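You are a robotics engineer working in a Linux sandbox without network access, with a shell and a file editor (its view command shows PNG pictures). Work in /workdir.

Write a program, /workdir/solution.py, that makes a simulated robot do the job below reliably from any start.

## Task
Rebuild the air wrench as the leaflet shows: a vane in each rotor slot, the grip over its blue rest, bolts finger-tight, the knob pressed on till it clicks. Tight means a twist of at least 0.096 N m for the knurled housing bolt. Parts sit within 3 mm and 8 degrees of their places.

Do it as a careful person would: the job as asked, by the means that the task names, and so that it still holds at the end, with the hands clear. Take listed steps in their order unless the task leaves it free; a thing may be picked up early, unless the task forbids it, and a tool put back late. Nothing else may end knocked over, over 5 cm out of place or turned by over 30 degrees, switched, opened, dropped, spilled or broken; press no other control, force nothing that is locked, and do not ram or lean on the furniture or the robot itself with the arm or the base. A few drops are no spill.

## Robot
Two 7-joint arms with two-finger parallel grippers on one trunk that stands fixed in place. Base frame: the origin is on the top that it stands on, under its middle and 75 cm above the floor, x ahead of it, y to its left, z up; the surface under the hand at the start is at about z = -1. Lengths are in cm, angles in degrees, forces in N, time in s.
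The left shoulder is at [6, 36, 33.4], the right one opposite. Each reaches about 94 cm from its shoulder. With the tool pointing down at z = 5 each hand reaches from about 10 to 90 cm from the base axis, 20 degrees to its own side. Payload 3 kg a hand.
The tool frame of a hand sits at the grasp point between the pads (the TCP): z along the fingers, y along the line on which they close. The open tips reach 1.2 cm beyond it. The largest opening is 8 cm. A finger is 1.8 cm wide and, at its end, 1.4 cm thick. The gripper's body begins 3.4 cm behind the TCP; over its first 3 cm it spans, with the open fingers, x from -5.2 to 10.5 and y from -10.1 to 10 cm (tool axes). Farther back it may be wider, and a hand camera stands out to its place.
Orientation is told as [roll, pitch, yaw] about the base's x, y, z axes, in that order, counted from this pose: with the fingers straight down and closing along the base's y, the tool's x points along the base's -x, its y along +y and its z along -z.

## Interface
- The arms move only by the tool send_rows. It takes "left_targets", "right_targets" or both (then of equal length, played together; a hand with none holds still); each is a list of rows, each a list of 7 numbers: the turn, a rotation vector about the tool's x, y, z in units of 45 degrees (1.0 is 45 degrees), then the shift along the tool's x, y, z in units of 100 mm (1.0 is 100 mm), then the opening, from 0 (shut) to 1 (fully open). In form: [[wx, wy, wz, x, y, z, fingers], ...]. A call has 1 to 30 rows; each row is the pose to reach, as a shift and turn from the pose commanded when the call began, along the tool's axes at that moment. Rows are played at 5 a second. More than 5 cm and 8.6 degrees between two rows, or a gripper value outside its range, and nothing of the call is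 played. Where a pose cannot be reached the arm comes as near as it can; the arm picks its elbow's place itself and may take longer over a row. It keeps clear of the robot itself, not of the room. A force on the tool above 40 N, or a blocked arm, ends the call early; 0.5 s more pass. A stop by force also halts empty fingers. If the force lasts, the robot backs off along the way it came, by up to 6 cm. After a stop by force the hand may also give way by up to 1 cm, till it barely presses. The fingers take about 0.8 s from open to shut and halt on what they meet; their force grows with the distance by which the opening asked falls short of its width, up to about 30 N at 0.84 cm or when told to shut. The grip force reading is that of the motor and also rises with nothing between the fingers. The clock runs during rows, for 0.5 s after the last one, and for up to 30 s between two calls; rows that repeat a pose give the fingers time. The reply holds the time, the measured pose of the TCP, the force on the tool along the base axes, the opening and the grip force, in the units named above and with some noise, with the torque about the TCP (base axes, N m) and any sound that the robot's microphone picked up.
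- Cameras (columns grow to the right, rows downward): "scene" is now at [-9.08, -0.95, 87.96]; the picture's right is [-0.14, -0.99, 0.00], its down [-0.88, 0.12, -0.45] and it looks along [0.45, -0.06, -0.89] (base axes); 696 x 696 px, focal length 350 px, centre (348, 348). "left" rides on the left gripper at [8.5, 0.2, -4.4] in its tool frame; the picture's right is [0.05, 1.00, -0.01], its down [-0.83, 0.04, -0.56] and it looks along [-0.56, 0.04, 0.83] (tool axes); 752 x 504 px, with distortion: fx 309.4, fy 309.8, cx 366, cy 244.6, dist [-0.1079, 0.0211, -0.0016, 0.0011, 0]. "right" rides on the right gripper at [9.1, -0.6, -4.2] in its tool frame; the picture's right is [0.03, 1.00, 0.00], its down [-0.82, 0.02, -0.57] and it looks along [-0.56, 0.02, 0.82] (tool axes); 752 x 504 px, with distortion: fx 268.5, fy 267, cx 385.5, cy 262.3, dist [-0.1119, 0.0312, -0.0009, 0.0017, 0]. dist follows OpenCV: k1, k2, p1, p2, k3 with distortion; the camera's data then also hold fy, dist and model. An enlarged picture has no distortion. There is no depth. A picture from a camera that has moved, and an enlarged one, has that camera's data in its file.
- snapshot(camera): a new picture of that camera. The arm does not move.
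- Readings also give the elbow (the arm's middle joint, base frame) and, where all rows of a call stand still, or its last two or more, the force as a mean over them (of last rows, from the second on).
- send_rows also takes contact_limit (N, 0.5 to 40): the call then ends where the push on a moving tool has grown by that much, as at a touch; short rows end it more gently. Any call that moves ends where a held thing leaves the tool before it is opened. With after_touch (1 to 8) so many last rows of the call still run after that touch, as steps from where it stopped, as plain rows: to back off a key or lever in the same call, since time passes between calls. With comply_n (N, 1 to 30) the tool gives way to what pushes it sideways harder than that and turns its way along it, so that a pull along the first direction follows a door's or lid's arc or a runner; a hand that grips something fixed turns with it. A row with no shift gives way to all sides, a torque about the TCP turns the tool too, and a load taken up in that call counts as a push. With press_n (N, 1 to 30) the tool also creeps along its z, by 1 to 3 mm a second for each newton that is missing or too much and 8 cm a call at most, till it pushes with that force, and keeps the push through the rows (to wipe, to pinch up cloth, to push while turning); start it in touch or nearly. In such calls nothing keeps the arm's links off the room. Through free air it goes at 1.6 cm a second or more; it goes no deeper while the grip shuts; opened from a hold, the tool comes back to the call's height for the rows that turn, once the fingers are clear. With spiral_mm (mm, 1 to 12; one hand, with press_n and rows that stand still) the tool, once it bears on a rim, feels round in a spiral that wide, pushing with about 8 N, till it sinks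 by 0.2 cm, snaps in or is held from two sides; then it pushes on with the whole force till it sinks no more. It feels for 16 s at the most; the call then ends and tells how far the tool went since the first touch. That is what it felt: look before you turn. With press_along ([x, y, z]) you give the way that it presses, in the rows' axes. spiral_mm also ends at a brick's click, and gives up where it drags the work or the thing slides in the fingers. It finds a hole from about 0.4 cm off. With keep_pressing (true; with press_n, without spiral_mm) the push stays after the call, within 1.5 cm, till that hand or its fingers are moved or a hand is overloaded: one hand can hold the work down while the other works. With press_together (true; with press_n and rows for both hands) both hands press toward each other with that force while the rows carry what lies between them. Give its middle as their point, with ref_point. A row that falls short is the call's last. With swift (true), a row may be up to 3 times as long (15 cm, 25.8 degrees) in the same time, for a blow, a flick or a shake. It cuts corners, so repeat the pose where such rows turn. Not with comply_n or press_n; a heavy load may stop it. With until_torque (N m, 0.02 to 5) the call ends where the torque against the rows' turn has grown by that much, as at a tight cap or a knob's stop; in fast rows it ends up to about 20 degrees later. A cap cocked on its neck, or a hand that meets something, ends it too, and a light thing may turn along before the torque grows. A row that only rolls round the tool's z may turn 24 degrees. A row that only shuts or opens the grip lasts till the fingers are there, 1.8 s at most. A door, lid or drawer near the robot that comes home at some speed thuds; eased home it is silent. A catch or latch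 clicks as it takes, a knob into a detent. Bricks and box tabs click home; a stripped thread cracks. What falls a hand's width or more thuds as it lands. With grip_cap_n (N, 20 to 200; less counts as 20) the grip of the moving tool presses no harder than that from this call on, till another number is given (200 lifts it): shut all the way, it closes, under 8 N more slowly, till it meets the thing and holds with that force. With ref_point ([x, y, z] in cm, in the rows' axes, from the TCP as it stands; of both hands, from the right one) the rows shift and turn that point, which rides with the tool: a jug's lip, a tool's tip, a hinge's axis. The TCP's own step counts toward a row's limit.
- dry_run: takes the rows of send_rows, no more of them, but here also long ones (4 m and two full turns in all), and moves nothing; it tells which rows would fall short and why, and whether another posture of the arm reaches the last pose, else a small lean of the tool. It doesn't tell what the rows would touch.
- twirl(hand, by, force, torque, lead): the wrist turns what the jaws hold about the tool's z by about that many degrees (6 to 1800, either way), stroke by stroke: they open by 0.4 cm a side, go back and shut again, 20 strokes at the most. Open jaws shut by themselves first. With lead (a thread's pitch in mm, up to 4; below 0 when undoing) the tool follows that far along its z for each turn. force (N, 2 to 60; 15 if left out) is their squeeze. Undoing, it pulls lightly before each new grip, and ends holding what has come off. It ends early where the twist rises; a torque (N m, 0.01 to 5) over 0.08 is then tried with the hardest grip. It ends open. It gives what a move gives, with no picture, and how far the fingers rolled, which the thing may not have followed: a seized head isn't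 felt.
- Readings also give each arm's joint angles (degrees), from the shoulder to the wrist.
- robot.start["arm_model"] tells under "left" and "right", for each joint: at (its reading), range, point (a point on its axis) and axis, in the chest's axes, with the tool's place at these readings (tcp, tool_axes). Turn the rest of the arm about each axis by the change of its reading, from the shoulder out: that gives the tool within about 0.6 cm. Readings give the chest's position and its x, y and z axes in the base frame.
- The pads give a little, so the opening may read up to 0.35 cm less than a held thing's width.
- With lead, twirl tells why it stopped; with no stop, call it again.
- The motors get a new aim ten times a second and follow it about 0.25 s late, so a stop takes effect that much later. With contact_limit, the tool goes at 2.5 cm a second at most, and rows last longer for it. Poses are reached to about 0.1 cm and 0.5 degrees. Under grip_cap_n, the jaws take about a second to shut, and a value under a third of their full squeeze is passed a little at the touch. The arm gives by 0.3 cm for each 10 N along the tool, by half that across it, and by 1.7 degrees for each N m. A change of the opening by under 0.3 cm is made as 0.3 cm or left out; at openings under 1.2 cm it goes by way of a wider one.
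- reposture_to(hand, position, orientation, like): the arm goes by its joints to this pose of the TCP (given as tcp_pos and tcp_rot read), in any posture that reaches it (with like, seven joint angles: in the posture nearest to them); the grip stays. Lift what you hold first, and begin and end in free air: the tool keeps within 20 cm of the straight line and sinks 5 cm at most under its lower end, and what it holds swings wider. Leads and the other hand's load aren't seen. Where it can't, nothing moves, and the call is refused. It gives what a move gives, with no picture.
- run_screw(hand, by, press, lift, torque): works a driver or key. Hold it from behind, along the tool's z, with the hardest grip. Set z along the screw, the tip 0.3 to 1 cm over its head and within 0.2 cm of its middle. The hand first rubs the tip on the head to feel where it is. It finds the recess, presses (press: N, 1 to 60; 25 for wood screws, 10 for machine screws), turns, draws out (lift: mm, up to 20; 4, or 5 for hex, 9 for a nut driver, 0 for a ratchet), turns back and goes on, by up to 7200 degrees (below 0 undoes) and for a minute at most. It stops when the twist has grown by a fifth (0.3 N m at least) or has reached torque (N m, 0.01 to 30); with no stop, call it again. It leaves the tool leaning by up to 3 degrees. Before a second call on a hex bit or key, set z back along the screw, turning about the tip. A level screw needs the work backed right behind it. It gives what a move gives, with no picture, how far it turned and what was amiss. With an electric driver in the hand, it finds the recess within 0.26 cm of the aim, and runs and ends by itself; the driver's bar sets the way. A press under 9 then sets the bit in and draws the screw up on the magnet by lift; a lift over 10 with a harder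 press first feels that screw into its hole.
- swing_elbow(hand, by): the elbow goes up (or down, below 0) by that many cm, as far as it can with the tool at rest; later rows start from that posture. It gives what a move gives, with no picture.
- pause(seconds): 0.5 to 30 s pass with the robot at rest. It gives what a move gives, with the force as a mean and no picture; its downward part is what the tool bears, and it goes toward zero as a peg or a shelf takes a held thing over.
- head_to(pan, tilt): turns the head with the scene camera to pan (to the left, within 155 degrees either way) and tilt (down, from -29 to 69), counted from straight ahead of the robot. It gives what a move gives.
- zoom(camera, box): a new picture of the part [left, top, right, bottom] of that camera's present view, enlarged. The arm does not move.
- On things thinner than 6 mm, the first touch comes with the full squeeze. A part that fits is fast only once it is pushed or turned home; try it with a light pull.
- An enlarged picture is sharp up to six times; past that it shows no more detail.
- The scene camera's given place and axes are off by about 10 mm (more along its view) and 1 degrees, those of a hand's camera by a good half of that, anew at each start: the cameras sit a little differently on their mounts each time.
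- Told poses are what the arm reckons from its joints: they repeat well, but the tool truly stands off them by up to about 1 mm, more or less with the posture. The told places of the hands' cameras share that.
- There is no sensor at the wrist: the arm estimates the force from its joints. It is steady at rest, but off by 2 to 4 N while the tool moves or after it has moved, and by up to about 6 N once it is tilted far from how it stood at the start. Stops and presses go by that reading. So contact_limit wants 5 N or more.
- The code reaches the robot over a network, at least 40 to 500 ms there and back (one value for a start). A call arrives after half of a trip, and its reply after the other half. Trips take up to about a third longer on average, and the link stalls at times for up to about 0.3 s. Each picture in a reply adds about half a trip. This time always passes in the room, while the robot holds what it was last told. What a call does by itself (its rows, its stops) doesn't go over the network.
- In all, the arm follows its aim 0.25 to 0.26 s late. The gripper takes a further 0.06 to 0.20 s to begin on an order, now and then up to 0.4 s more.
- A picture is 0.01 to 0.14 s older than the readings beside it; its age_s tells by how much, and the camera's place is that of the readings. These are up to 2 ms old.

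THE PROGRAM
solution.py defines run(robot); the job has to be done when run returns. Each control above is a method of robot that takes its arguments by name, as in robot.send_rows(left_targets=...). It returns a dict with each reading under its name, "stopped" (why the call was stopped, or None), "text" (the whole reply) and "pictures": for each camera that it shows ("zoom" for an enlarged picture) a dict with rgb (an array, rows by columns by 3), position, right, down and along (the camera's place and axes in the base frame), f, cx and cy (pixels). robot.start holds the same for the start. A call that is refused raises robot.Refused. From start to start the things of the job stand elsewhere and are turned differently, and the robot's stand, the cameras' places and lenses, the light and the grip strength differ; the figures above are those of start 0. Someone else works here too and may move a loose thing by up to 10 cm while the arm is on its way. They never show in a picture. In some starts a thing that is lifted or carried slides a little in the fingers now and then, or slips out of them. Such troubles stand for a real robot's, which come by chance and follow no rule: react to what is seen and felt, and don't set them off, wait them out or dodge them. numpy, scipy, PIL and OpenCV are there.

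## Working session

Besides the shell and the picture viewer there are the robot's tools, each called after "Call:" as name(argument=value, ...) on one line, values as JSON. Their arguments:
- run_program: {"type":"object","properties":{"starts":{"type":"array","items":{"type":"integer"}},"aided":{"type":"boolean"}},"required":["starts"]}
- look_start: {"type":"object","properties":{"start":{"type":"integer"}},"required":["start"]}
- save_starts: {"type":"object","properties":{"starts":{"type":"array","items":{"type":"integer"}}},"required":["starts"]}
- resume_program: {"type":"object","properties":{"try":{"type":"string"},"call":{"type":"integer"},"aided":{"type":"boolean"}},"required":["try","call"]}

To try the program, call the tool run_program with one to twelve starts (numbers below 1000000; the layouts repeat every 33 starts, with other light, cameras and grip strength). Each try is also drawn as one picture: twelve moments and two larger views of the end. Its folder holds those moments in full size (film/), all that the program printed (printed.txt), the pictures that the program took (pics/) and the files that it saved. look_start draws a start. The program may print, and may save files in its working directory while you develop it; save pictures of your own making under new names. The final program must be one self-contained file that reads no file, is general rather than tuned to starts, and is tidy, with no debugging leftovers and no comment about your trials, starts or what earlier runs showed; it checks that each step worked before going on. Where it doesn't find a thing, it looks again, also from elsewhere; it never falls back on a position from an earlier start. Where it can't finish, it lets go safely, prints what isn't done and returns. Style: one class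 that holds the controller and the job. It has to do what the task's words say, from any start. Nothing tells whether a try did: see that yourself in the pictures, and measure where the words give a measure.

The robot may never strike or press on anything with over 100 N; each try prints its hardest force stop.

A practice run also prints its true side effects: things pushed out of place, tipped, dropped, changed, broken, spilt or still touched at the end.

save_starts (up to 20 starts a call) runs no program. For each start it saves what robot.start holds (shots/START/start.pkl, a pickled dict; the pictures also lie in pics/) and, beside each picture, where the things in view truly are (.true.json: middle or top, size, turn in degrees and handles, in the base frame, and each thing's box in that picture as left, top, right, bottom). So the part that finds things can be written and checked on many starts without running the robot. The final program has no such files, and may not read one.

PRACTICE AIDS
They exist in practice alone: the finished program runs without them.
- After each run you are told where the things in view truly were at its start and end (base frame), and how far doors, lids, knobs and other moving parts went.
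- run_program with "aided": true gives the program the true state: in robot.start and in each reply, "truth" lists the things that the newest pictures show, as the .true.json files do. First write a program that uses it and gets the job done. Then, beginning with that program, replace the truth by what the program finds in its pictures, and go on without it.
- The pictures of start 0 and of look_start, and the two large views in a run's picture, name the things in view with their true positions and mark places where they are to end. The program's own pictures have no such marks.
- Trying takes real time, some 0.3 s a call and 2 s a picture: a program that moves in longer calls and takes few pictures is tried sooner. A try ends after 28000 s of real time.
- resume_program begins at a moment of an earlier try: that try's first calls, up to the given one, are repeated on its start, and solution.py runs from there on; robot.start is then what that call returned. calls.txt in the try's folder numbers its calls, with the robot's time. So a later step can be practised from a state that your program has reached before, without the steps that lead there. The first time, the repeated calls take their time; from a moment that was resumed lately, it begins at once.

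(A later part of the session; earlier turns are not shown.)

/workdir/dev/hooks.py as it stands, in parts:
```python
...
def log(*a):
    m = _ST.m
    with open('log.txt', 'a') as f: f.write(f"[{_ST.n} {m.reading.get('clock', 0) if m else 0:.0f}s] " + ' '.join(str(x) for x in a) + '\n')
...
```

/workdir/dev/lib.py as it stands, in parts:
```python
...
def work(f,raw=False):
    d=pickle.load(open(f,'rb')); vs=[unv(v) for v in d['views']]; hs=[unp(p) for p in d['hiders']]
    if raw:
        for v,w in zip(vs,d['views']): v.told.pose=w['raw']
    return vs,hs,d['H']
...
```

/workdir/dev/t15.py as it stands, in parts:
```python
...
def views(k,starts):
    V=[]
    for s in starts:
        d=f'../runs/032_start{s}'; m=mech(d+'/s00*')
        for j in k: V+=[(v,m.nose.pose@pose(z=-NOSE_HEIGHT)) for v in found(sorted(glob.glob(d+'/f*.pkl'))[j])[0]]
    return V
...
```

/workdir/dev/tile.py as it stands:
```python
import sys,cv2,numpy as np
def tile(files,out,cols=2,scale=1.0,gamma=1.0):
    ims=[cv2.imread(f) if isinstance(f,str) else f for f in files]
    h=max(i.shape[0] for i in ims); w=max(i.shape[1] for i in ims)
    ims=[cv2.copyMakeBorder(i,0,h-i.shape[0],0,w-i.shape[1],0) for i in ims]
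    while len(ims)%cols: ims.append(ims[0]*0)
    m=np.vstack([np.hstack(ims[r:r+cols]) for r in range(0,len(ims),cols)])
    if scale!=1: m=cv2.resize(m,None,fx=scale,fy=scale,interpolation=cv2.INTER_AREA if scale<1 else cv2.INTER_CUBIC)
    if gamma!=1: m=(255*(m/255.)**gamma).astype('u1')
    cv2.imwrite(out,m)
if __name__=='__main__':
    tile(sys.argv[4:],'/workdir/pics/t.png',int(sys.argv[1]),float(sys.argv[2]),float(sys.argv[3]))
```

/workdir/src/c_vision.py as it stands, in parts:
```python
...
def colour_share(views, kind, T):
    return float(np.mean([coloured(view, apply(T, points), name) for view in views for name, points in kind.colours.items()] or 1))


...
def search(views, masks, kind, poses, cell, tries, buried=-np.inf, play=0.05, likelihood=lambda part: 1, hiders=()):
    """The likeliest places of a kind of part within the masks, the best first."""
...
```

View /workdir/pics/t.png

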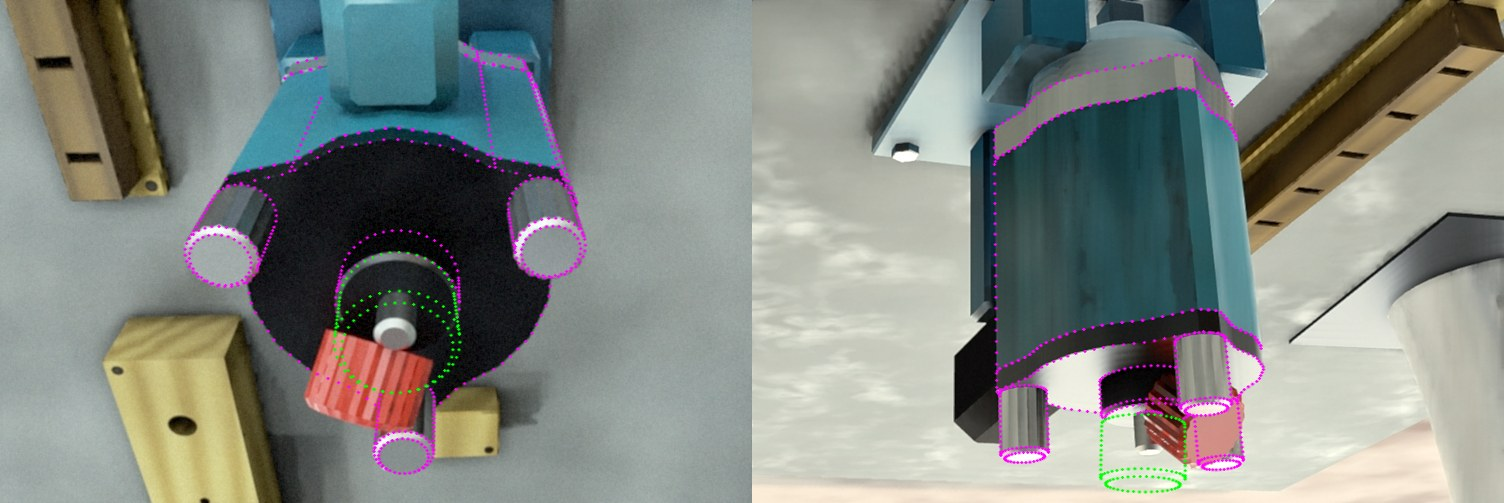

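```bash
cd /workdir/dev; export OMP_NUM_THREADS=1; cat > t62.py <<'E'
from lib import *
import re
out={}
for f in sorted(glob.glob('/workdir/runs/0[345]*/o*_seat*.jpg')):
    n=f.split('/')[-1][1:5]; k=f.split('_seat')[-1][:-4]
    if k in('vane','bolt','pin'): continue
    try: views,hiders,H=work(f.rsplit('/',1)[0]+f'/w{n}.pkl')
    except Exception as e: continue
    p=hiders[-4]; out.setdefault(k,[]).append((round(colour_share(views[:1],p.kind,p.pose),2),f.split('/')[-2][:3]+'_'+f.split('/')[-2][9:]))
for k,v in out.items(): print(k,len(v),sorted(v)[:12])
E
python3 t62.py; grep -n "ASIDE\|plan rear\|fine rear" ../runs/054_start86/log.txt | head -20; ls ../runs/054_start86/s11*
```

```text
knob 43 [(0.46, '054_88'), (0.46, '054_88'), (0.46, '054_88'), (0.54, '054_88'), (0.82, '054_88'), (0.82, '054_88'), (0.86, '054_88'), (1.0, '030_3'), (1.0, '031_0'), (1.0, '031_4'), (1.0, '031_6'), (1.0, '031_8')]
bearing 161 [(0.27, '037_17'), (0.28, '038_9'), (0.31, '037_9'), (0.31, '038_14'), (0.32, '038_15'), (0.35, '037_17'), (0.35, '037_17'), (0.36, '032_10'), (0.36, '037_17'), (0.36, '048_48'), (0.4, '048_42'), (0.5, '037_16')]
frontplate 73 [(0.85, '032_1'), (0.85, '032_7'), (0.85, '054_32'), (0.88, '031_1'), (0.88, '032_14'), (0.88, '032_14'), (0.88, '034_15'), (0.88, '048_47'), (0.88, '049_21'), (0.92, '032_13'), (0.92, '037_9'), (0.92, '038_13')]
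rotor 56 [(0.79, '053_15'), (0.83, '048_18'), (0.96, '031_5'), (0.96, '031_6'), (0.96, '032_12'), (0.96, '032_2'), (0.96, '032_3'), (0.96, '037_5'), (0.96, '038_5'), (0.96, '048_16'), (0.96, '049_21'), (0.96, '054_31')]
cylinder 55 [(0.08, '034_15'), (0.08, '048_47'), (0.08, '054_28'), (0.12, '031_4'), (0.12, '032_14'), (0.12, '032_2'), (0.12, '038_5'), (0.12, '053_20'), (0.12, '054_29'), (0.17, '031_5'), (0.17, '032_13'), (0.17, '032_3')]
rearplate 48 [(1.0, '031_0'), (1.0, '031_4'), (1.0, '031_6'), (1.0, '031_8'), (1.0, '032_10'), (1.0, '032_11'), (1.0, '032_12'), (1.0, '032_13'), (1.0, '032_2'), (1.0, '032_3'), (1.0, '032_7'), (1.0, '037_16')]
housing 47 [(0.66, '049_24'), (0.76, '031_0'), (0.77, '038_19'), (0.82, '048_18'), (0.83, '048_48'), (0.83, '049_23'), (0.84, '032_3'), (0.88, '032_2'), (0.88, '038_13'), (0.88, '038_14'), (0.88, '048_47'), (0.88, '049_24')]
cover 39 [(0.67, '048_17'), (0.7, '031_6'), (0.73, '054_27'), (0.76, '032_10'), (0.76, '048_48'), (0.79, '038_17'), (0.82, '032_7'), (0.82, '049_23'), (0.88, '032_3'), (0.91, '031_4'), (0.94, '048_19'), (0.97, '031_0')]
157:[924 1212s] ASIDE vane
171:[1021 1347s] ASIDE vane
185:[1117 1476s] ASIDE vane
199:[1217 1618s] ASIDE vane
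218:[1338 1766s] plan rear plate (45.68,15.34,-0.04|y32.0 l0.2) left cost 0.7 w3.7 pick (45.7,15.3,2.1|y-68.0 l0.2) put (37.0,-11.7,13.1|y163.1 l0.0) lift 0.00
229:[1418 1858s] plan rear plate (42.14,9.70,-0.00|y-41.5 l0.7) left cost 0.8 w3.7 pick (42.1,9.7,2.1|y-131.5 l0.7) put (37.0,-11.7,13.1|y173.1 l0.0) lift 0.00
239:[1488 1955s] plan rear plate (41.95,9.50,1.51|y-159.6 l179.9) NONE
240:[1488 1955s] ASIDE rear plate
241:[1488 1955s] plan rear plate (41.95,9.50,1.51|y-159.6 l179.9) NONE
242:[1488 1955s] plan rear plate (41.95,9.50,1.51|y-159.6 l179.9) NONE
243:[1488 1955s] plan rear plate (41.95,9.50,1.51|y-159.6 l179.9) NONE
244:[1488 1955s] plan rear plate (41.95,9.50,1.51|y-159.6 l179.9) NONE
245:[1488 1955s] plan rear plate (41.95,9.50,1.51|y-159.6 l179.9) NONE
246:[1488 1955s] plan rear plate (41.95,9.50,1.51|y-159.6 l179.9) NONE
247:[1488 1955s] plan rear plate (41.95,9.50,1.51|y-159.6 l179.9) NONE
248:[1488 1955s] plan rear plate (41.95,9.50,1.51|y-159.6 l179.9) NONE
249:[1488 1955s] plan rear plate (41.95,9.50,1.51|y-159.6 l179.9) NONE
250:[1488 1955s] plan rear plate (41.95,9.50,1.51|y-159.6 l179.9) NONE
251:[1488 1955s] plan rear plate (41.95,9.50,1.51|y-159.6 l179.9) NONE
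252:[1488 1955s] plan rear plate (41.95,9.50,1.51|y-159.6 l179.9) NONE
../runs/054_start86/s11_1765.6.pkl
../runs/054_start86/s11_1835.9.pkl
../runs/054_start86/s11_1913.8.pkl
../runs/054_start86/s11_2198.4.pkl
../runs/054_start86/s11_2264.4.pkl
../runs/054_start86/s11_2526.6.pkl
../runs/054_start86/s11_2583.7.pkl
../runs/054_start86/s11_2742.1.pkl
../runs/054_start86/s11_2948.4.pkl
../runs/054_start86/s11_3024.0.pkl
../runs/054_start86/s11_3095.0.pkl
../runs/054_start86/s11_3159.7.pkl
../runs/054_start86/s11_3364.5.pkl
../runs/054_start86/s11_3421.4.pkl
```

```bash
cd /workdir/dev; ./seg 054_start31 1020 1090 210 | head -24; grep -n "plan housing\|still\|close \|not in the fingers\|left the tool\|let go" ../runs/054_start31/log.txt | awk -F'[][ ]' '$2>1085' | cut -c1-190 | grep -v NONE | head -40
```

```text
[1029 1243s]   push 14N left -0.04: 7.26/-1 7.02/5 6.96/4 6.95/8 6.80/4 6.80/8 6.66/8 6.54/9 6.46/11 6.46/15 6.47/0 xy [0.08 0.07] F [-2.  2. 22.]
[1033 1246s] SEATED bearing (-0.04,-0.05,0.00|0.0,0.0,-0.0) in nose (0.02,-0.02,5.70|y-0.1 l0.0) sup 0.72
[1033 1246s] ===== make room
[1033 1246s] ===== housing 13 wall 1613
[1033 1246s] squared fro(0.04,0.00,-0.30|y-0.2 l0.0) rot(0.05,-0.01,-1.62|y32.2 l0.1) cyl(-0.00,-0.01,0.50|y-0.4 l0.0) rea(-0.00,-0.03,4.90|y-0.0 l0.0)
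[1038 1254s] plan housing (32.15,-28.40,-1.21|y-95.8 l0.8) left cost 5.8 w0.72 pick (32.4,-25.3,5.9|y174.2 l0.8) put (34.6,5.2,12.2|y176.0 l0.0) lift 0.53
[1047 1265s] close True (32.00,-28.02,-0.99|y-95.8 l0.2) chg (-0.36,-0.19,0.23|-0.4,0.5,0.0) sup 0.65
[1050 1267s] still True (-0.00,-0.04,-0.00|-0.0,-0.0,0.0) sup 0.56
[1060 1283s] show ok (0.02,-0.03,0.08|-0.0,-0.3,-0.4) sup 0.75
[1066 1290s] load ok (-0.01,0.01,-0.04|0.0,0.0,-0.0) sup 0.80
[1071 1296s]   push 4N left 0.02: 6.05/1 5.42/0 xy [-0.   -0.02] F [-1.  0. -4.]
[1073 1296s] load ok (0.01,0.00,0.00|-0.0,-0.0,-0.0) sup 0.81
[1080 1315s]   push 10N left 0.94: 5.41/4 5.41/8 5.45/9 5.44/9 5.46/13 5.45/13 5.43/-0 xy [-0.02  0.  ] F [-0.  2. 11.]
[1083 1316s]    send_rows left {} [34.52, 5.15, 20.27] F [-0.6, 1.3, -0.8] gap 0.0 stopped in row 4 (left hand): the held thing left the tool; the commanded pose is now the measured one 
[1083 1318s] let go at (0.04,0.01,8.01|y0.0 l0.3) F [-0.6, 1.3, -0.8]
[1086 1321s] TROUBLE LookupError('the housing is not in the fingers')
192:[1086 1321s] TROUBLE LookupError('the housing is not in the fingers')
204:[1162 1414s] plan housing (53.80,-59.22,3.06|y102.1 l90.0) right cost 16.2 w0.72 pick (48.1,-64.8,2.8|y-162.7 l50.7) put (34.3,5.2,12.4|y-4.0 l40.0) lift 0.64
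205:[1177 1451s] close False (53.80,-59.22,3.06|y102.1 l90.0) chg (0.00,-0.00,0.00|0.0,0.0,0.0) sup 0.65
220:[1250 1580s] plan housing (51.86,9.36,3.10|y-85.4 l90.0) right cost 15.2 w0.72 pick (44.9,13.2,2.9|y176.7 l31.8) put (50.0,33.6,6.3|y87.1 l60.1) lift 0.00
221:[1262 1600s] close True (51.92,9.39,3.08|y-85.1 l89.9) chg (-0.04,-0.01,-0.05|-0.1,0.0,0.3) sup 0.62
222:[1265 1603s] still False (0.00,-0.00,0.00|0.0,0.0,-0.0) sup 0.14
229:[1301 1646s] plan housing (54.37,-60.63,3.06|y98.3 l90.1) right cost 16.4 w0.72 pick (48.6,-66.1,2.5|y-165.3 l56.2) put (34.4,5.2,12.4|y-4.0 l35.0) lift 0.63
230:[1316 1686s] close False (54.37,-60.63,3.06|y98.3 l90.1) chg (0.00,0.00,-0.00|-0.0,0.0,0.0) sup 0.69
254:[1473 1945s] plan housing (52.60,9.36,3.03|y-82.8 l90.2) right cost 15.2 w0.72 pick (45.5,12.9,2.8|y179.2 l31.9) put (50.0,33.6,6.3|y87.1 l60.1) lift 0.00
255:[1484 1964s] close True (52.69,9.45,3.08|y-82.5 l89.9) chg (-0.08,0.07,-0.09|-0.3,-0.0,0.5) sup 0.72
256:[1487 1966s] still False (-0.05,0.01,-0.08|0.0,0.0,0.0) sup 0.15
266:[1554 2056s] plan housing (53.42,9.52,3.05|y-79.8 l90.0) right cost 18.9 w0.72 pick (46.2,12.7,2.9|y-176.9 l41.3) put (35.0,5.2,12.4|y176.0 l50.0) lift 0.67
267:[1567 2084s] close True (53.46,9.54,3.07|y-80.1 l90.0) chg (-0.02,0.02,-0.05|-0.0,-0.1,-0.1) sup 0.65
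268:[1570 2086s] still False (0.07,-0.01,-0.05|-0.0,0.0,-0.0) sup 0.16
278:[1634 2169s] plan housing (54.38,9.68,3.06|y-77.1 l90.1) left cost 14.9 w0.72 pick (46.9,12.5,2.7|y-174.0 l41.3) put (34.8,5.2,12.5|y176.0 l50.0) lift 0.57
279:[1648 2200s] close True (54.39,9.68,3.10|y-77.1 l89.9) chg (0.01,0.04,-0.02|-0.2,-0.1,0.0) sup 0.66
280:[1651 2202s] still False (-0.20,0.04,-0.31|0.0,-0.0,-0.0) sup 0.26
290:[1718 2294s] plan housing (54.69,9.96,3.09|y-79.1 l90.1) right cost 10.6 w0.72 pick (47.3,13.0,2.7|y-175.9 l41.3) put (34.8,5.2,12.5|y176.0 l50.0) lift 0.57
291:[1729 2312s] close True (54.71,9.97,3.10|y-79.0 l90.1) chg (-0.01,0.01,-0.02|-0.1,-0.2,0.4) sup 0.66
292:[1732 2314s] still True (-0.12,0.02,-0.03|-0.0,0.0,0.0) sup 0.37
293:[1738 2320s]    send_rows right {} [47.36, 12.99, 6.72] F [-2.9, 1.0, 3.1] gap 0.0 stopped in row 5 (right hand): the held thing left the tool; the commanded pose is now the measured one
294:[1738 2322s] let go at (-9.18,19.80,2.00|y14.9 l89.9) F [-2.9, 1.0, 3.1]
295:[1741 2325s] TROUBLE LookupError('the housing is not in the fingers')
310:[1832 2461s] plan housing (54.93,-62.41,3.02|y103.4 l90.1) right cost 17.8 w0.72 pick (49.3,-68.0,2.9|y18.4 l45.8) put (34.3,5.2,12.4|y176.0 l45.0) lift 0.66
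311:[1842 2488s] close False (54.93,-62.41,3.02|y103.4 l90.1) chg (0.00,0.00,0.00|0.0,0.0,-0.0) sup 0.71
321:[1913 2590s] plan housing (54.73,7.90,3.05|y-75.9 l90.1) right cost 10.5 w0.72 pick (47.2,10.5,2.7|y-172.9 l41.3) put (34.8,5.2,12.5|y176.0 l50.0) lift 0.57
322:[1925 2611s] close True (54.75,7.95,3.10|y-76.1 l90.0) chg (-0.03,0.06,-0.02|-0.1,-0.2,0.0) sup 0.54
323:[1928 2613s] still True (-0.09,0.02,-0.03|-0.0,0.0,-0.0) sup 0.33
324:[1934 2619s]    send_rows right {} [47.18, 10.66, 6.32] F [-4.8, 2.5, 1.9] gap 0.0 stopped in row 4 (right hand): the held thing left the tool; the commanded pose is now the measured one
325:[1934 2620s] let go at (-7.20,19.90,1.61|y17.5 l90.1) F [-4.8, 2.5, 1.9]
326:[1937 2624s] TROUBLE LookupError('the housing is not in the fingers')
335:[2005 2721s] plan housing (55.59,7.35,3.10|y-71.0 l90.1) left cost 12.8 w0.72 pick (47.8,9.3,2.7|y-167.9 l41.3) put (34.8,5.2,12.5|y176.0 l50.0) lift 0.57
336:[2017 2747s] close True (55.60,7.34,3.10|y-70.7 l89.9) chg (0.01,-0.01,-0.01|-0.2,-0.0,0.3) sup 0.63
337:[2020 2749s] still True (-0.14,0.03,-0.15|0.0,-0.0,0.0) sup 0.23
338:[2024 2754s]    send_rows left {} [47.81, 9.3, 5.98] F [-1.3, -2.3, -1.8] gap 0.0 stopped in row 5 (left hand): the held thing left the tool; the commanded pose is now the measured one 
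339:[2024 2755s] let go at (-6.57,20.76,1.26|y22.9 l89.9) F [-1.3, -2.3, -1.8]
340:[2027 2758s] TROUBLE LookupError('the housing is not in the fingers')
353:RuntimeError: the housing is not in the fingers
```

```bash
cd /workdir/dev; R=../runs/054_start31; python3 tile.py 1 1 1 $R/o1073_loadhousing.jpg $R/o1262_closehousing.jpg; cp ../pics/t.png ../pics/t1.png; python3 tile.py 2 1 1 $R/o1265_stillhousing.jpg $R/o1732_stillhousing.jpg; grep -h "plan housing" ../runs/0[345]*/log.txt | grep -v "l90\|l89" | grep -o "cost [0-9.]* w[0-9.]*" | sort | awk '{print $3}' | uniq -c | awk '{a[$2]+=$1} END{for(k in a) print k,a[k]}'
```

```text
w3 29
w0.72 34
```

View /workdir/pics/t1.png

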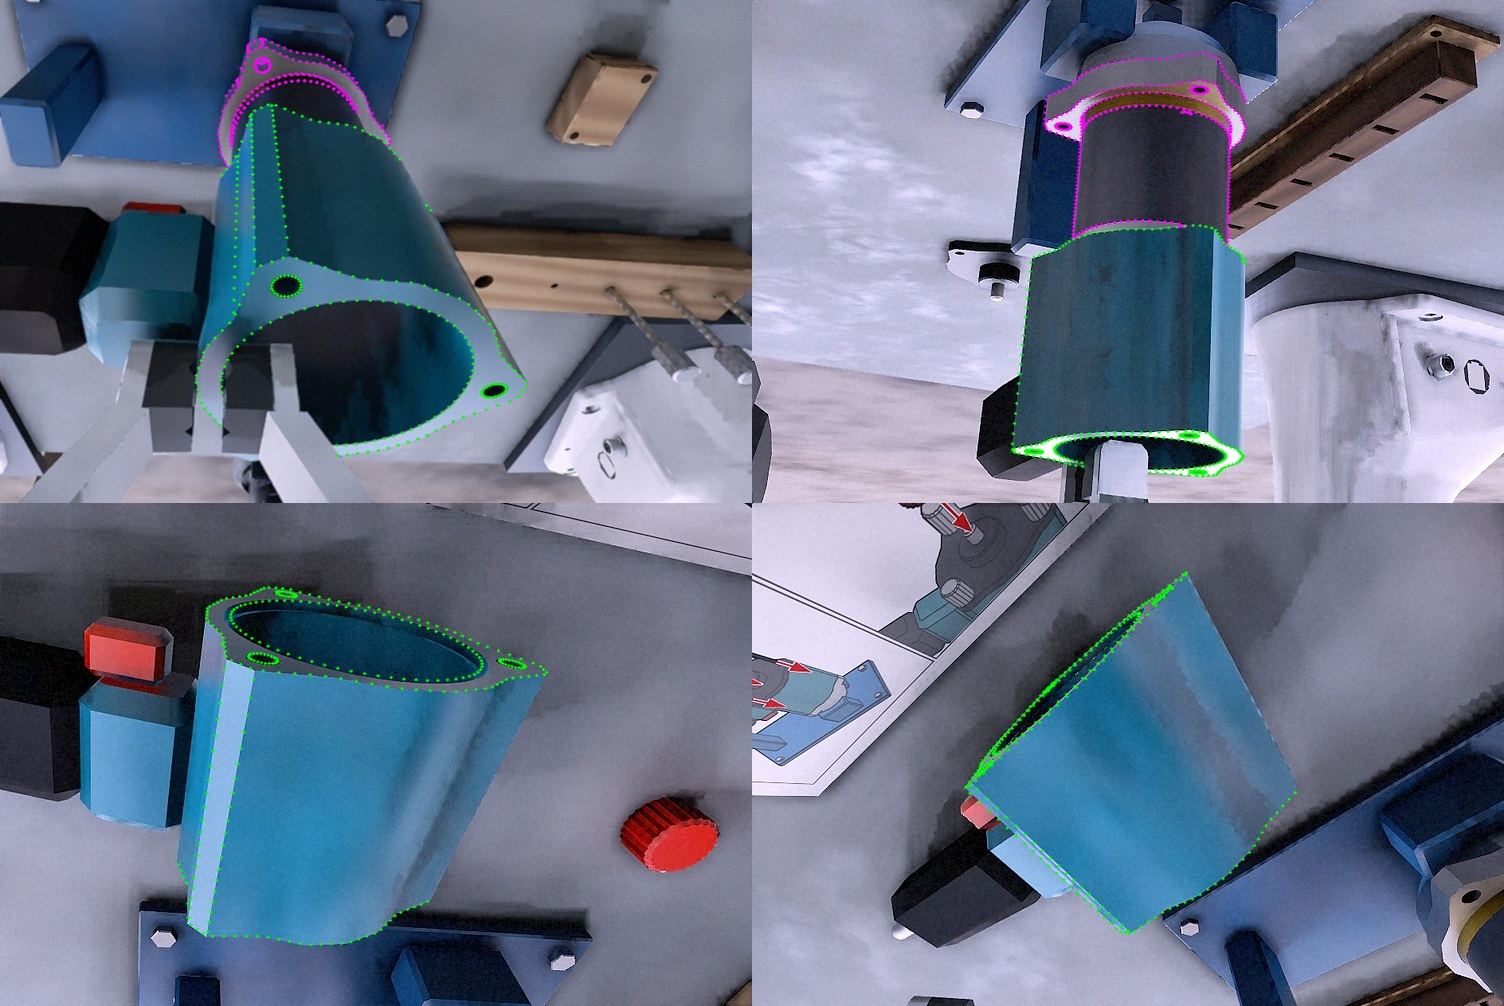

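View /workdir/pics/t.png

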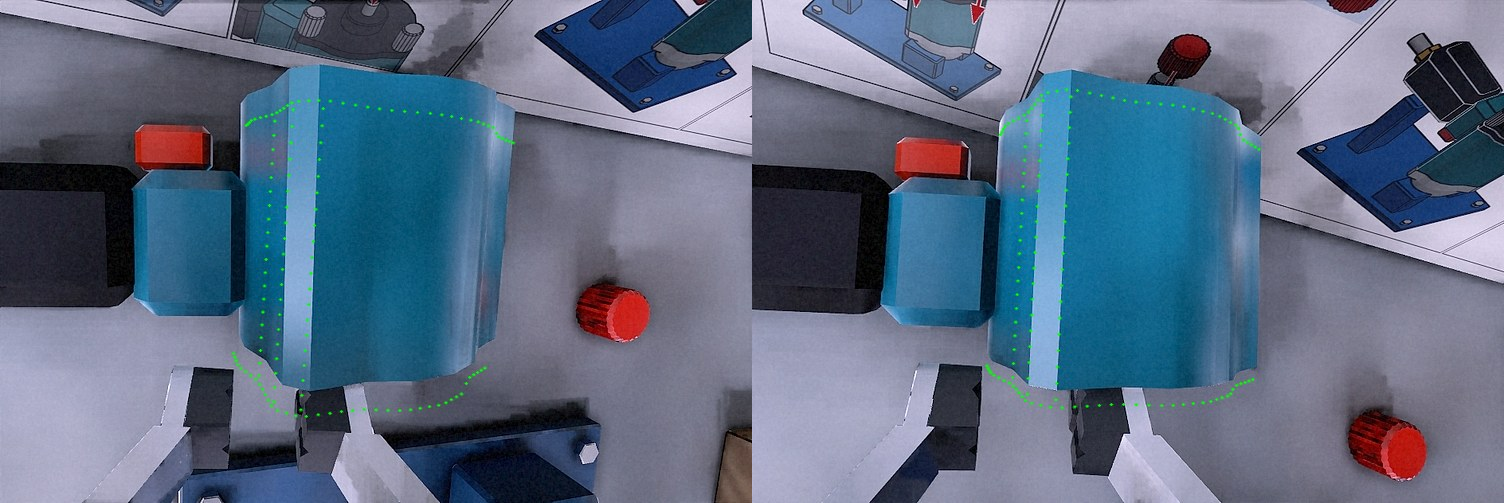

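```bash
cd /workdir/dev; cat > t63.py <<'E'
import glob,re
for d in sorted(glob.glob('/workdir/runs/0[345]*')):
    if int(d.split('/')[-1][:3])<32: continue
    try: L=open(d+'/log.txt').read().splitlines()
    except: continue
    on=False; s=''
    for l in L:
        if '=====' in l: on='housing' in l
        if not on: continue
        m=re.search(r'plan housing .* w(\S+) pick .* put .* l(\S+)\)',l)
        if m: s+=f' [w{m[1]} t{float(m[2]):.0f}]'
        m=re.search(r'push (\d+)N left (\S+): (.*) xy \[(.*?)\]',l)
        if m:
            tr=[tuple(map(float,x.split('/'))) for x in m[3].split()]
            if m[1]=='10': s+=f' {tr[-1][0]:.1f}'+(f'({max(t[1] for t in tr):.0f}@{max(tr,key=lambda t:t[1])[0]:.1f})' if max(t[1] for t in tr)>3 else '')+('!' if float(m[2])>.2 else '')
            elif m[1]=='4' and float(m[2])>.2: s+=' 4!'
        if 'SEATED' in l: s+=' N' if 'NOT' in l else ' OK'
        if 'SLID' in l: s+=' slid'
        if 'TROUBLE' in l: s+=' T'
    if s: print(d.split('/')[-1].replace('_start','/'),s[:170])
E
python3 t63.py
```

```text
032/10  [w0.72 t10] 4.6(12@4.6) 0.8(7@4.6) 0.7 N OK
032/11  [w3 t0] 4.5 0.8 0.0 OK
032/12  [w3 t0] 4.6(12@4.6) 0.8(7@4.6) -0.0(6@0.2) OK
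032/13  [w3 t0] 4.4 0.8 0.0(6@0.2) OK
032/2  [w3 t20] slid 5.1(11@5.1)! slid 4.5 0.8 0.0(9@0.0) OK
032/3  [w0.72 t0] slid 4.5 0.8 0.5 N OK
032/7  [w0.72 t10] 4.5 0.8 0.7 OK
037/16  [w0.72 t0] T [w0.72 t0] T [w0.72 t0] T [w0.72 t0] T [w0.72 t0] T [w0.72 t0] T [w0.72 t0] T [w0.72 t0] T [w0.72 t0] T [w0.72 t55] T [w0.72 t0] T [w0.72 t55] T T T
037/5  [w0.72 t5] T T T T T T T T T T T 4! 4! 4! 4! T 4! 4! 4! 4! T T
037/9  [w3 t0] 4.3(4@4.6) 0.8 0.0 OK
038/1  [w3 t10] 4.5 0.7 -0.0(8@0.2) OK
038/13  [w3 t0] T [w3 t20] 5.1(12@5.2)! slid 4.7(11@4.7) 0.8(7@4.7) 0.1(10@0.1) OK
038/14  [w3 t20] 4.6 0.8 0.0 OK
038/15  [w3 t0] 4.5 0.8 -0.0 OK
038/17  [w0.72 t30] slid 4! slid 4.4 0.8 0.8(12@0.8)! OK
038/19  [w0.72 t0] slid 4.5 0.8 0.7(12@0.7) N OK
038/5  [w0.72 t0] 4.6(12@4.6) 0.8 0.5 OK
038/9  [w3 t0] 4.5 0.8 -0.0 OK
048/16  [w0.72 t0] 4.7(10@4.7) 0.8(8@4.7) 0.6 OK
048/17  [w0.72 t30] 4! slid 4.5 0.8 0.8(12@0.8)! OK
048/18  [w3 t30] 4.4 0.8 0.1 OK
048/19  [w0.72 t0] slid 4.5 0.9 0.7(12@0.7) OK
048/34  [w3 t10] 4.5(7@5.5) 0.8 0.0 OK
048/42  [w3 t0] 4.5 0.9 0.0 OK
048/47  [w3 t20] 4.6(12@4.6) 2.6(13@2.7)! 4.7(12@4.7) 0.8(7@4.7) 0.1(12@0.1) OK
048/48  [w3 t0] T [w3 t0] 4.5(8@5.5) 0.8 0.1(10@0.1) OK
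049/21  [w0.72 t0] 4.6(11@4.7) 0.8 0.6(7@0.6) N OK
049/22  [w0.72 t0] 4.4 0.8 0.6 OK
049/23  [w3 t0] 5.5(10@5.5)! slid slid slid 4.5(10@4.6) 0.8(14@2.5) 0.1(7@0.2) OK
049/24  [w3 t20] 4.5(6@4.5) 0.8(7@4.5) 0.2(13@0.2) N OK
049/25  [w3 t0] 4.6(12@4.6) 0.8(8@4.6) 0.1(11@0.1) OK
049/26  [w3 t0] 4.5 0.8 0.0 OK
054/27  [w3 t0] 4.5 0.9 -0.0 OK
054/28  [w0.72 t0] 4.5 0.8 0.6 N OK
054/29  [w3 t0] 4.7(14@4.7) 0.8(8@4.7) 0.0(4@0.0) OK
054/30  [w3 t0] 4.5 0.8 0.1(8@0.3) OK
054/31  [w0.72 t0] 5.4(13@5.5)! T T [w0.72 t40] T [w0.72 t60] T [w0.72 t35] T T [w0.72 t60] T [w0.72 t50] T [w0.72 t50] T [w0.72 t50] T T [w0.72 t45] T [w0.72 t50] T [w0.72 t50]
054/32  [w3 t0] 4.6 0.8 0.0 OK
054/88  [w0.72 t0] 4.5 0.8 0.6 OK
```

```bash
cd /workdir/dev; export OMP_NUM_THREADS=1; R=../runs/054_start31; ls $R/f1[01]* $R/f12* ; grep "find_parts" $R/log.txt | sed -n 4,7p | cut -c1-200; python3 tile.py 1 0.6 1 $(ls $R/o11*_find.jpg | head -1)
```

```text
../runs/054_start31/f1120.pkl
../runs/054_start31/f1160.pkl
../runs/054_start31/f1210.pkl
../runs/054_start31/f1232.pkl
../runs/054_start31/f1299.pkl
[102 170s] find_parts 6 rack van(23.3,15.2,-0.4|y177.1 l0.2)0.47 van(22.8,8.2,-0.4|y175.9 l0.4)0.46 van(23.0,11.7,-0.4|y176.6 l0.2)0.44 van(22.3,1.3,-0.4|y175.8 l0.5)0.42 van(22.5,4.7,-0.4|y-1.2 l0.5)
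[127 194s] find_parts 9 None hou(32.2,-28.4,-1.2|y-95.8 l0.9)0.74 cov(31.8,36.6,-1.0|y90.1 l0.4)0.62 cyl(41.2,25.0,-1.1|y-121.4 l0.3)0.74 fro(26.6,27.4,-1.0|y35.0 l0.5)0.78 rea(48.5,-29.9,-1.0|y158.4 
[142 229s] find_parts 1 rack van(23.4,18.7,-0.4|y175.8 l1.2)0.36
[358 483s] find_parts 8 None hou(32.2,-28.4,-1.2|y-95.8 l0.8)0.75 cov(31.8,36.6,-1.0|y90.1 l0.5)0.61 cyl(41.2,25.0,-1.1|y-121.5 l0.4)0.74 fro(26.0,27.4,-1.0|y32.4 l0.4)0.77 rea(48.5,-29.9,-1.0|y158.3 
```

View /workdir/pics/t.png

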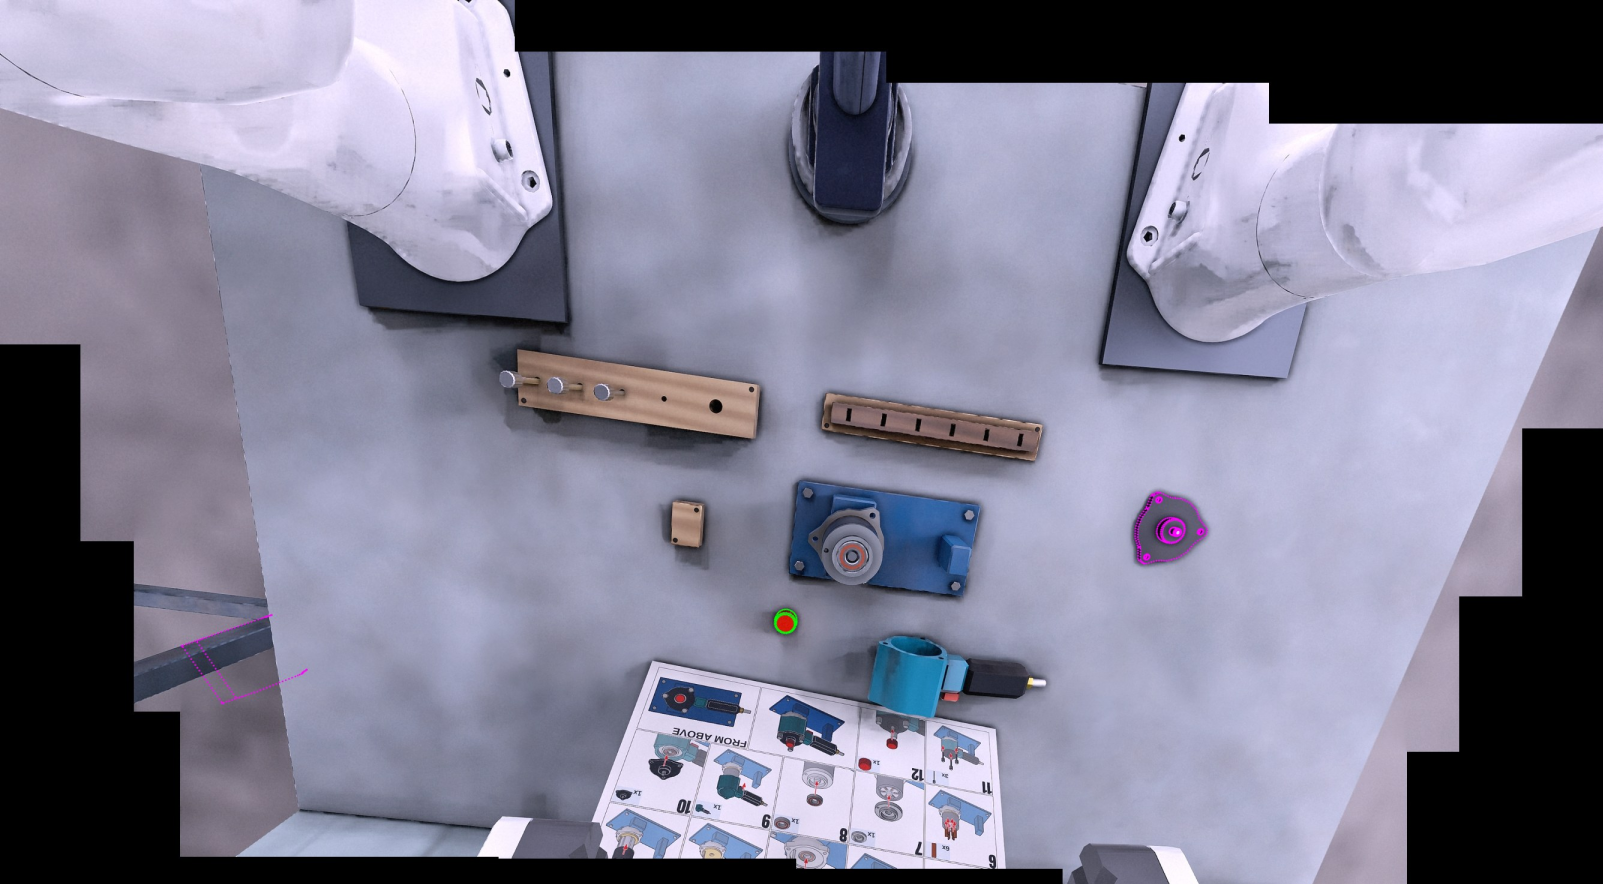

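```bash
cd /workdir/dev; export OMP_NUM_THREADS=1; sed -n 1,75p ../src/a_geometry.py; cat t56.py | head -30
```

```text
"""Rebuilds the air wrench in the order of its leaflet.

Every part is known by its shape. The shapes are found in the pictures by their edges, picked up
with a grip that suits both the bench and the seat, measured again in the hand by two cameras,
lowered by touch and looked at once more. Lengths are in cm, angles in degrees.
"""
from types import SimpleNamespace as Record

import cv2
import numpy as np
from numpy.linalg import inv, norm
from scipy.ndimage import gaussian_filter1d, maximum_filter1d
from scipy.optimize import least_squares
from scipy.spatial.transform import Rotation


# ---------------------------------------------------------------- poses

def pose(x=0.0, y=0.0, z=0.0, yaw=0.0, pitch=0.0, roll=0.0):
    T = np.eye(4)
    T[:3, :3] = Rotation.from_euler('xyz', [roll, pitch, yaw], degrees=True).as_matrix()
    T[:3, 3] = x, y, z
    return T


def twist(shift, turn):
    T = pose(*shift)
    T[:3, :3] = Rotation.from_rotvec(np.radians(turn)).as_matrix()
    return T


def turn_of(T):
    return np.degrees(Rotation.from_matrix(T[..., :3, :3]).as_rotvec())


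def yaw_of(T):
    return np.degrees(np.arctan2(T[..., 1, 0] - T[..., 0, 1], T[..., 0, 0] + T[..., 1, 1]))


def lean_of(T):
    return np.degrees(np.arccos(np.clip(T[..., 2, 2], -1, 1)))


def wrap(angle, period=360):
    return (angle + period / 2) % period - period / 2


def raised(T, height):
    T = T.copy()
    T[..., 2, 3] += height
    return T


def between(A, B, share):
    step = inv(A) @ B
    return A @ twist(share * step[:3, 3], share * turn_of(step))


def apply(T, points):
    points = np.asarray(points, float)
    if T.ndim == 2:
        return points @ T[:3, :3].T + T[:3, 3]
    return points @ T[:, :3, :3].transpose(0, 2, 1) + T[:, None, :3, 3]


def miss(T, goal, point):
    """How far sideways a point that rides on T is from where it would be at the goal; turns count too."""
    off = T @ inv(goal)
    return max(norm((apply(off, point) - point)[:2]), norm(turn_of(off)) / 14)


def alike(A, B, tolerance=0.35):
    return abs(A - B)[:3, :3].max() < tolerance and norm((A - B)[:3, 3]) < 10


from t53 import *
for s in map(int,sys.argv[1:]):
    m,v=setup(s); m.spare=[]; m.holders=[]
    m.holders=find_parts([v],[m.open_bench(v)],[RACK,BLOCK],m.bench)
    mask=m.open_bench(v,1); tr=truth({22:55,23:56}.get(s,s))
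    out=['/'.join('%.2f'%p.score for p in m.holders)]
    F=find_parts([v],[mask],[k for k in ORDER if k not in THIN],m.bench)
    for p in F: mask=mask&~outline(v,skin(p),.9)
    for kind in (COVER,CYLINDER,FRONT,REAR,BEARING,KNOB,ROTOR):
        f=[search([v],zones_of(kind,[v],[mask],m.bench),kind,all_turns(kind,r,m.bench),0.125,11) for r in (kind.rests[:1],kind.rests[1:]) if r]
        f=[[p for p in g if overlap(p,m.known()+F)<.08] for g in f]
        out.append(f"{kind.name[:3]} {'/'.join('%.2f'%p.score for p in F if p.kind is kind) or '--'}<{','.join('%.2f'%(g[0].score if g else 0) for g in f)}")
    for p in F:
        if p.kind is COVER:
            px=(sample(v.rgb,project(v,apply(p.pose,COVER.colours["dim"]))[None])+np.float32(6))/np.float32(v.grey)
            out.append('val %.2f'%np.percentile(px.max(2),80))
        d=min(norm(np.array(t['centre'][:2])-middle(p)[:2]) for t in tr) if tr else -1
        if d>1 and p.kind is not HOUSING: out.append(f'!!{p.kind.name} {d:.1f}')
    print(s,'  '.join(out),flush=True)
```

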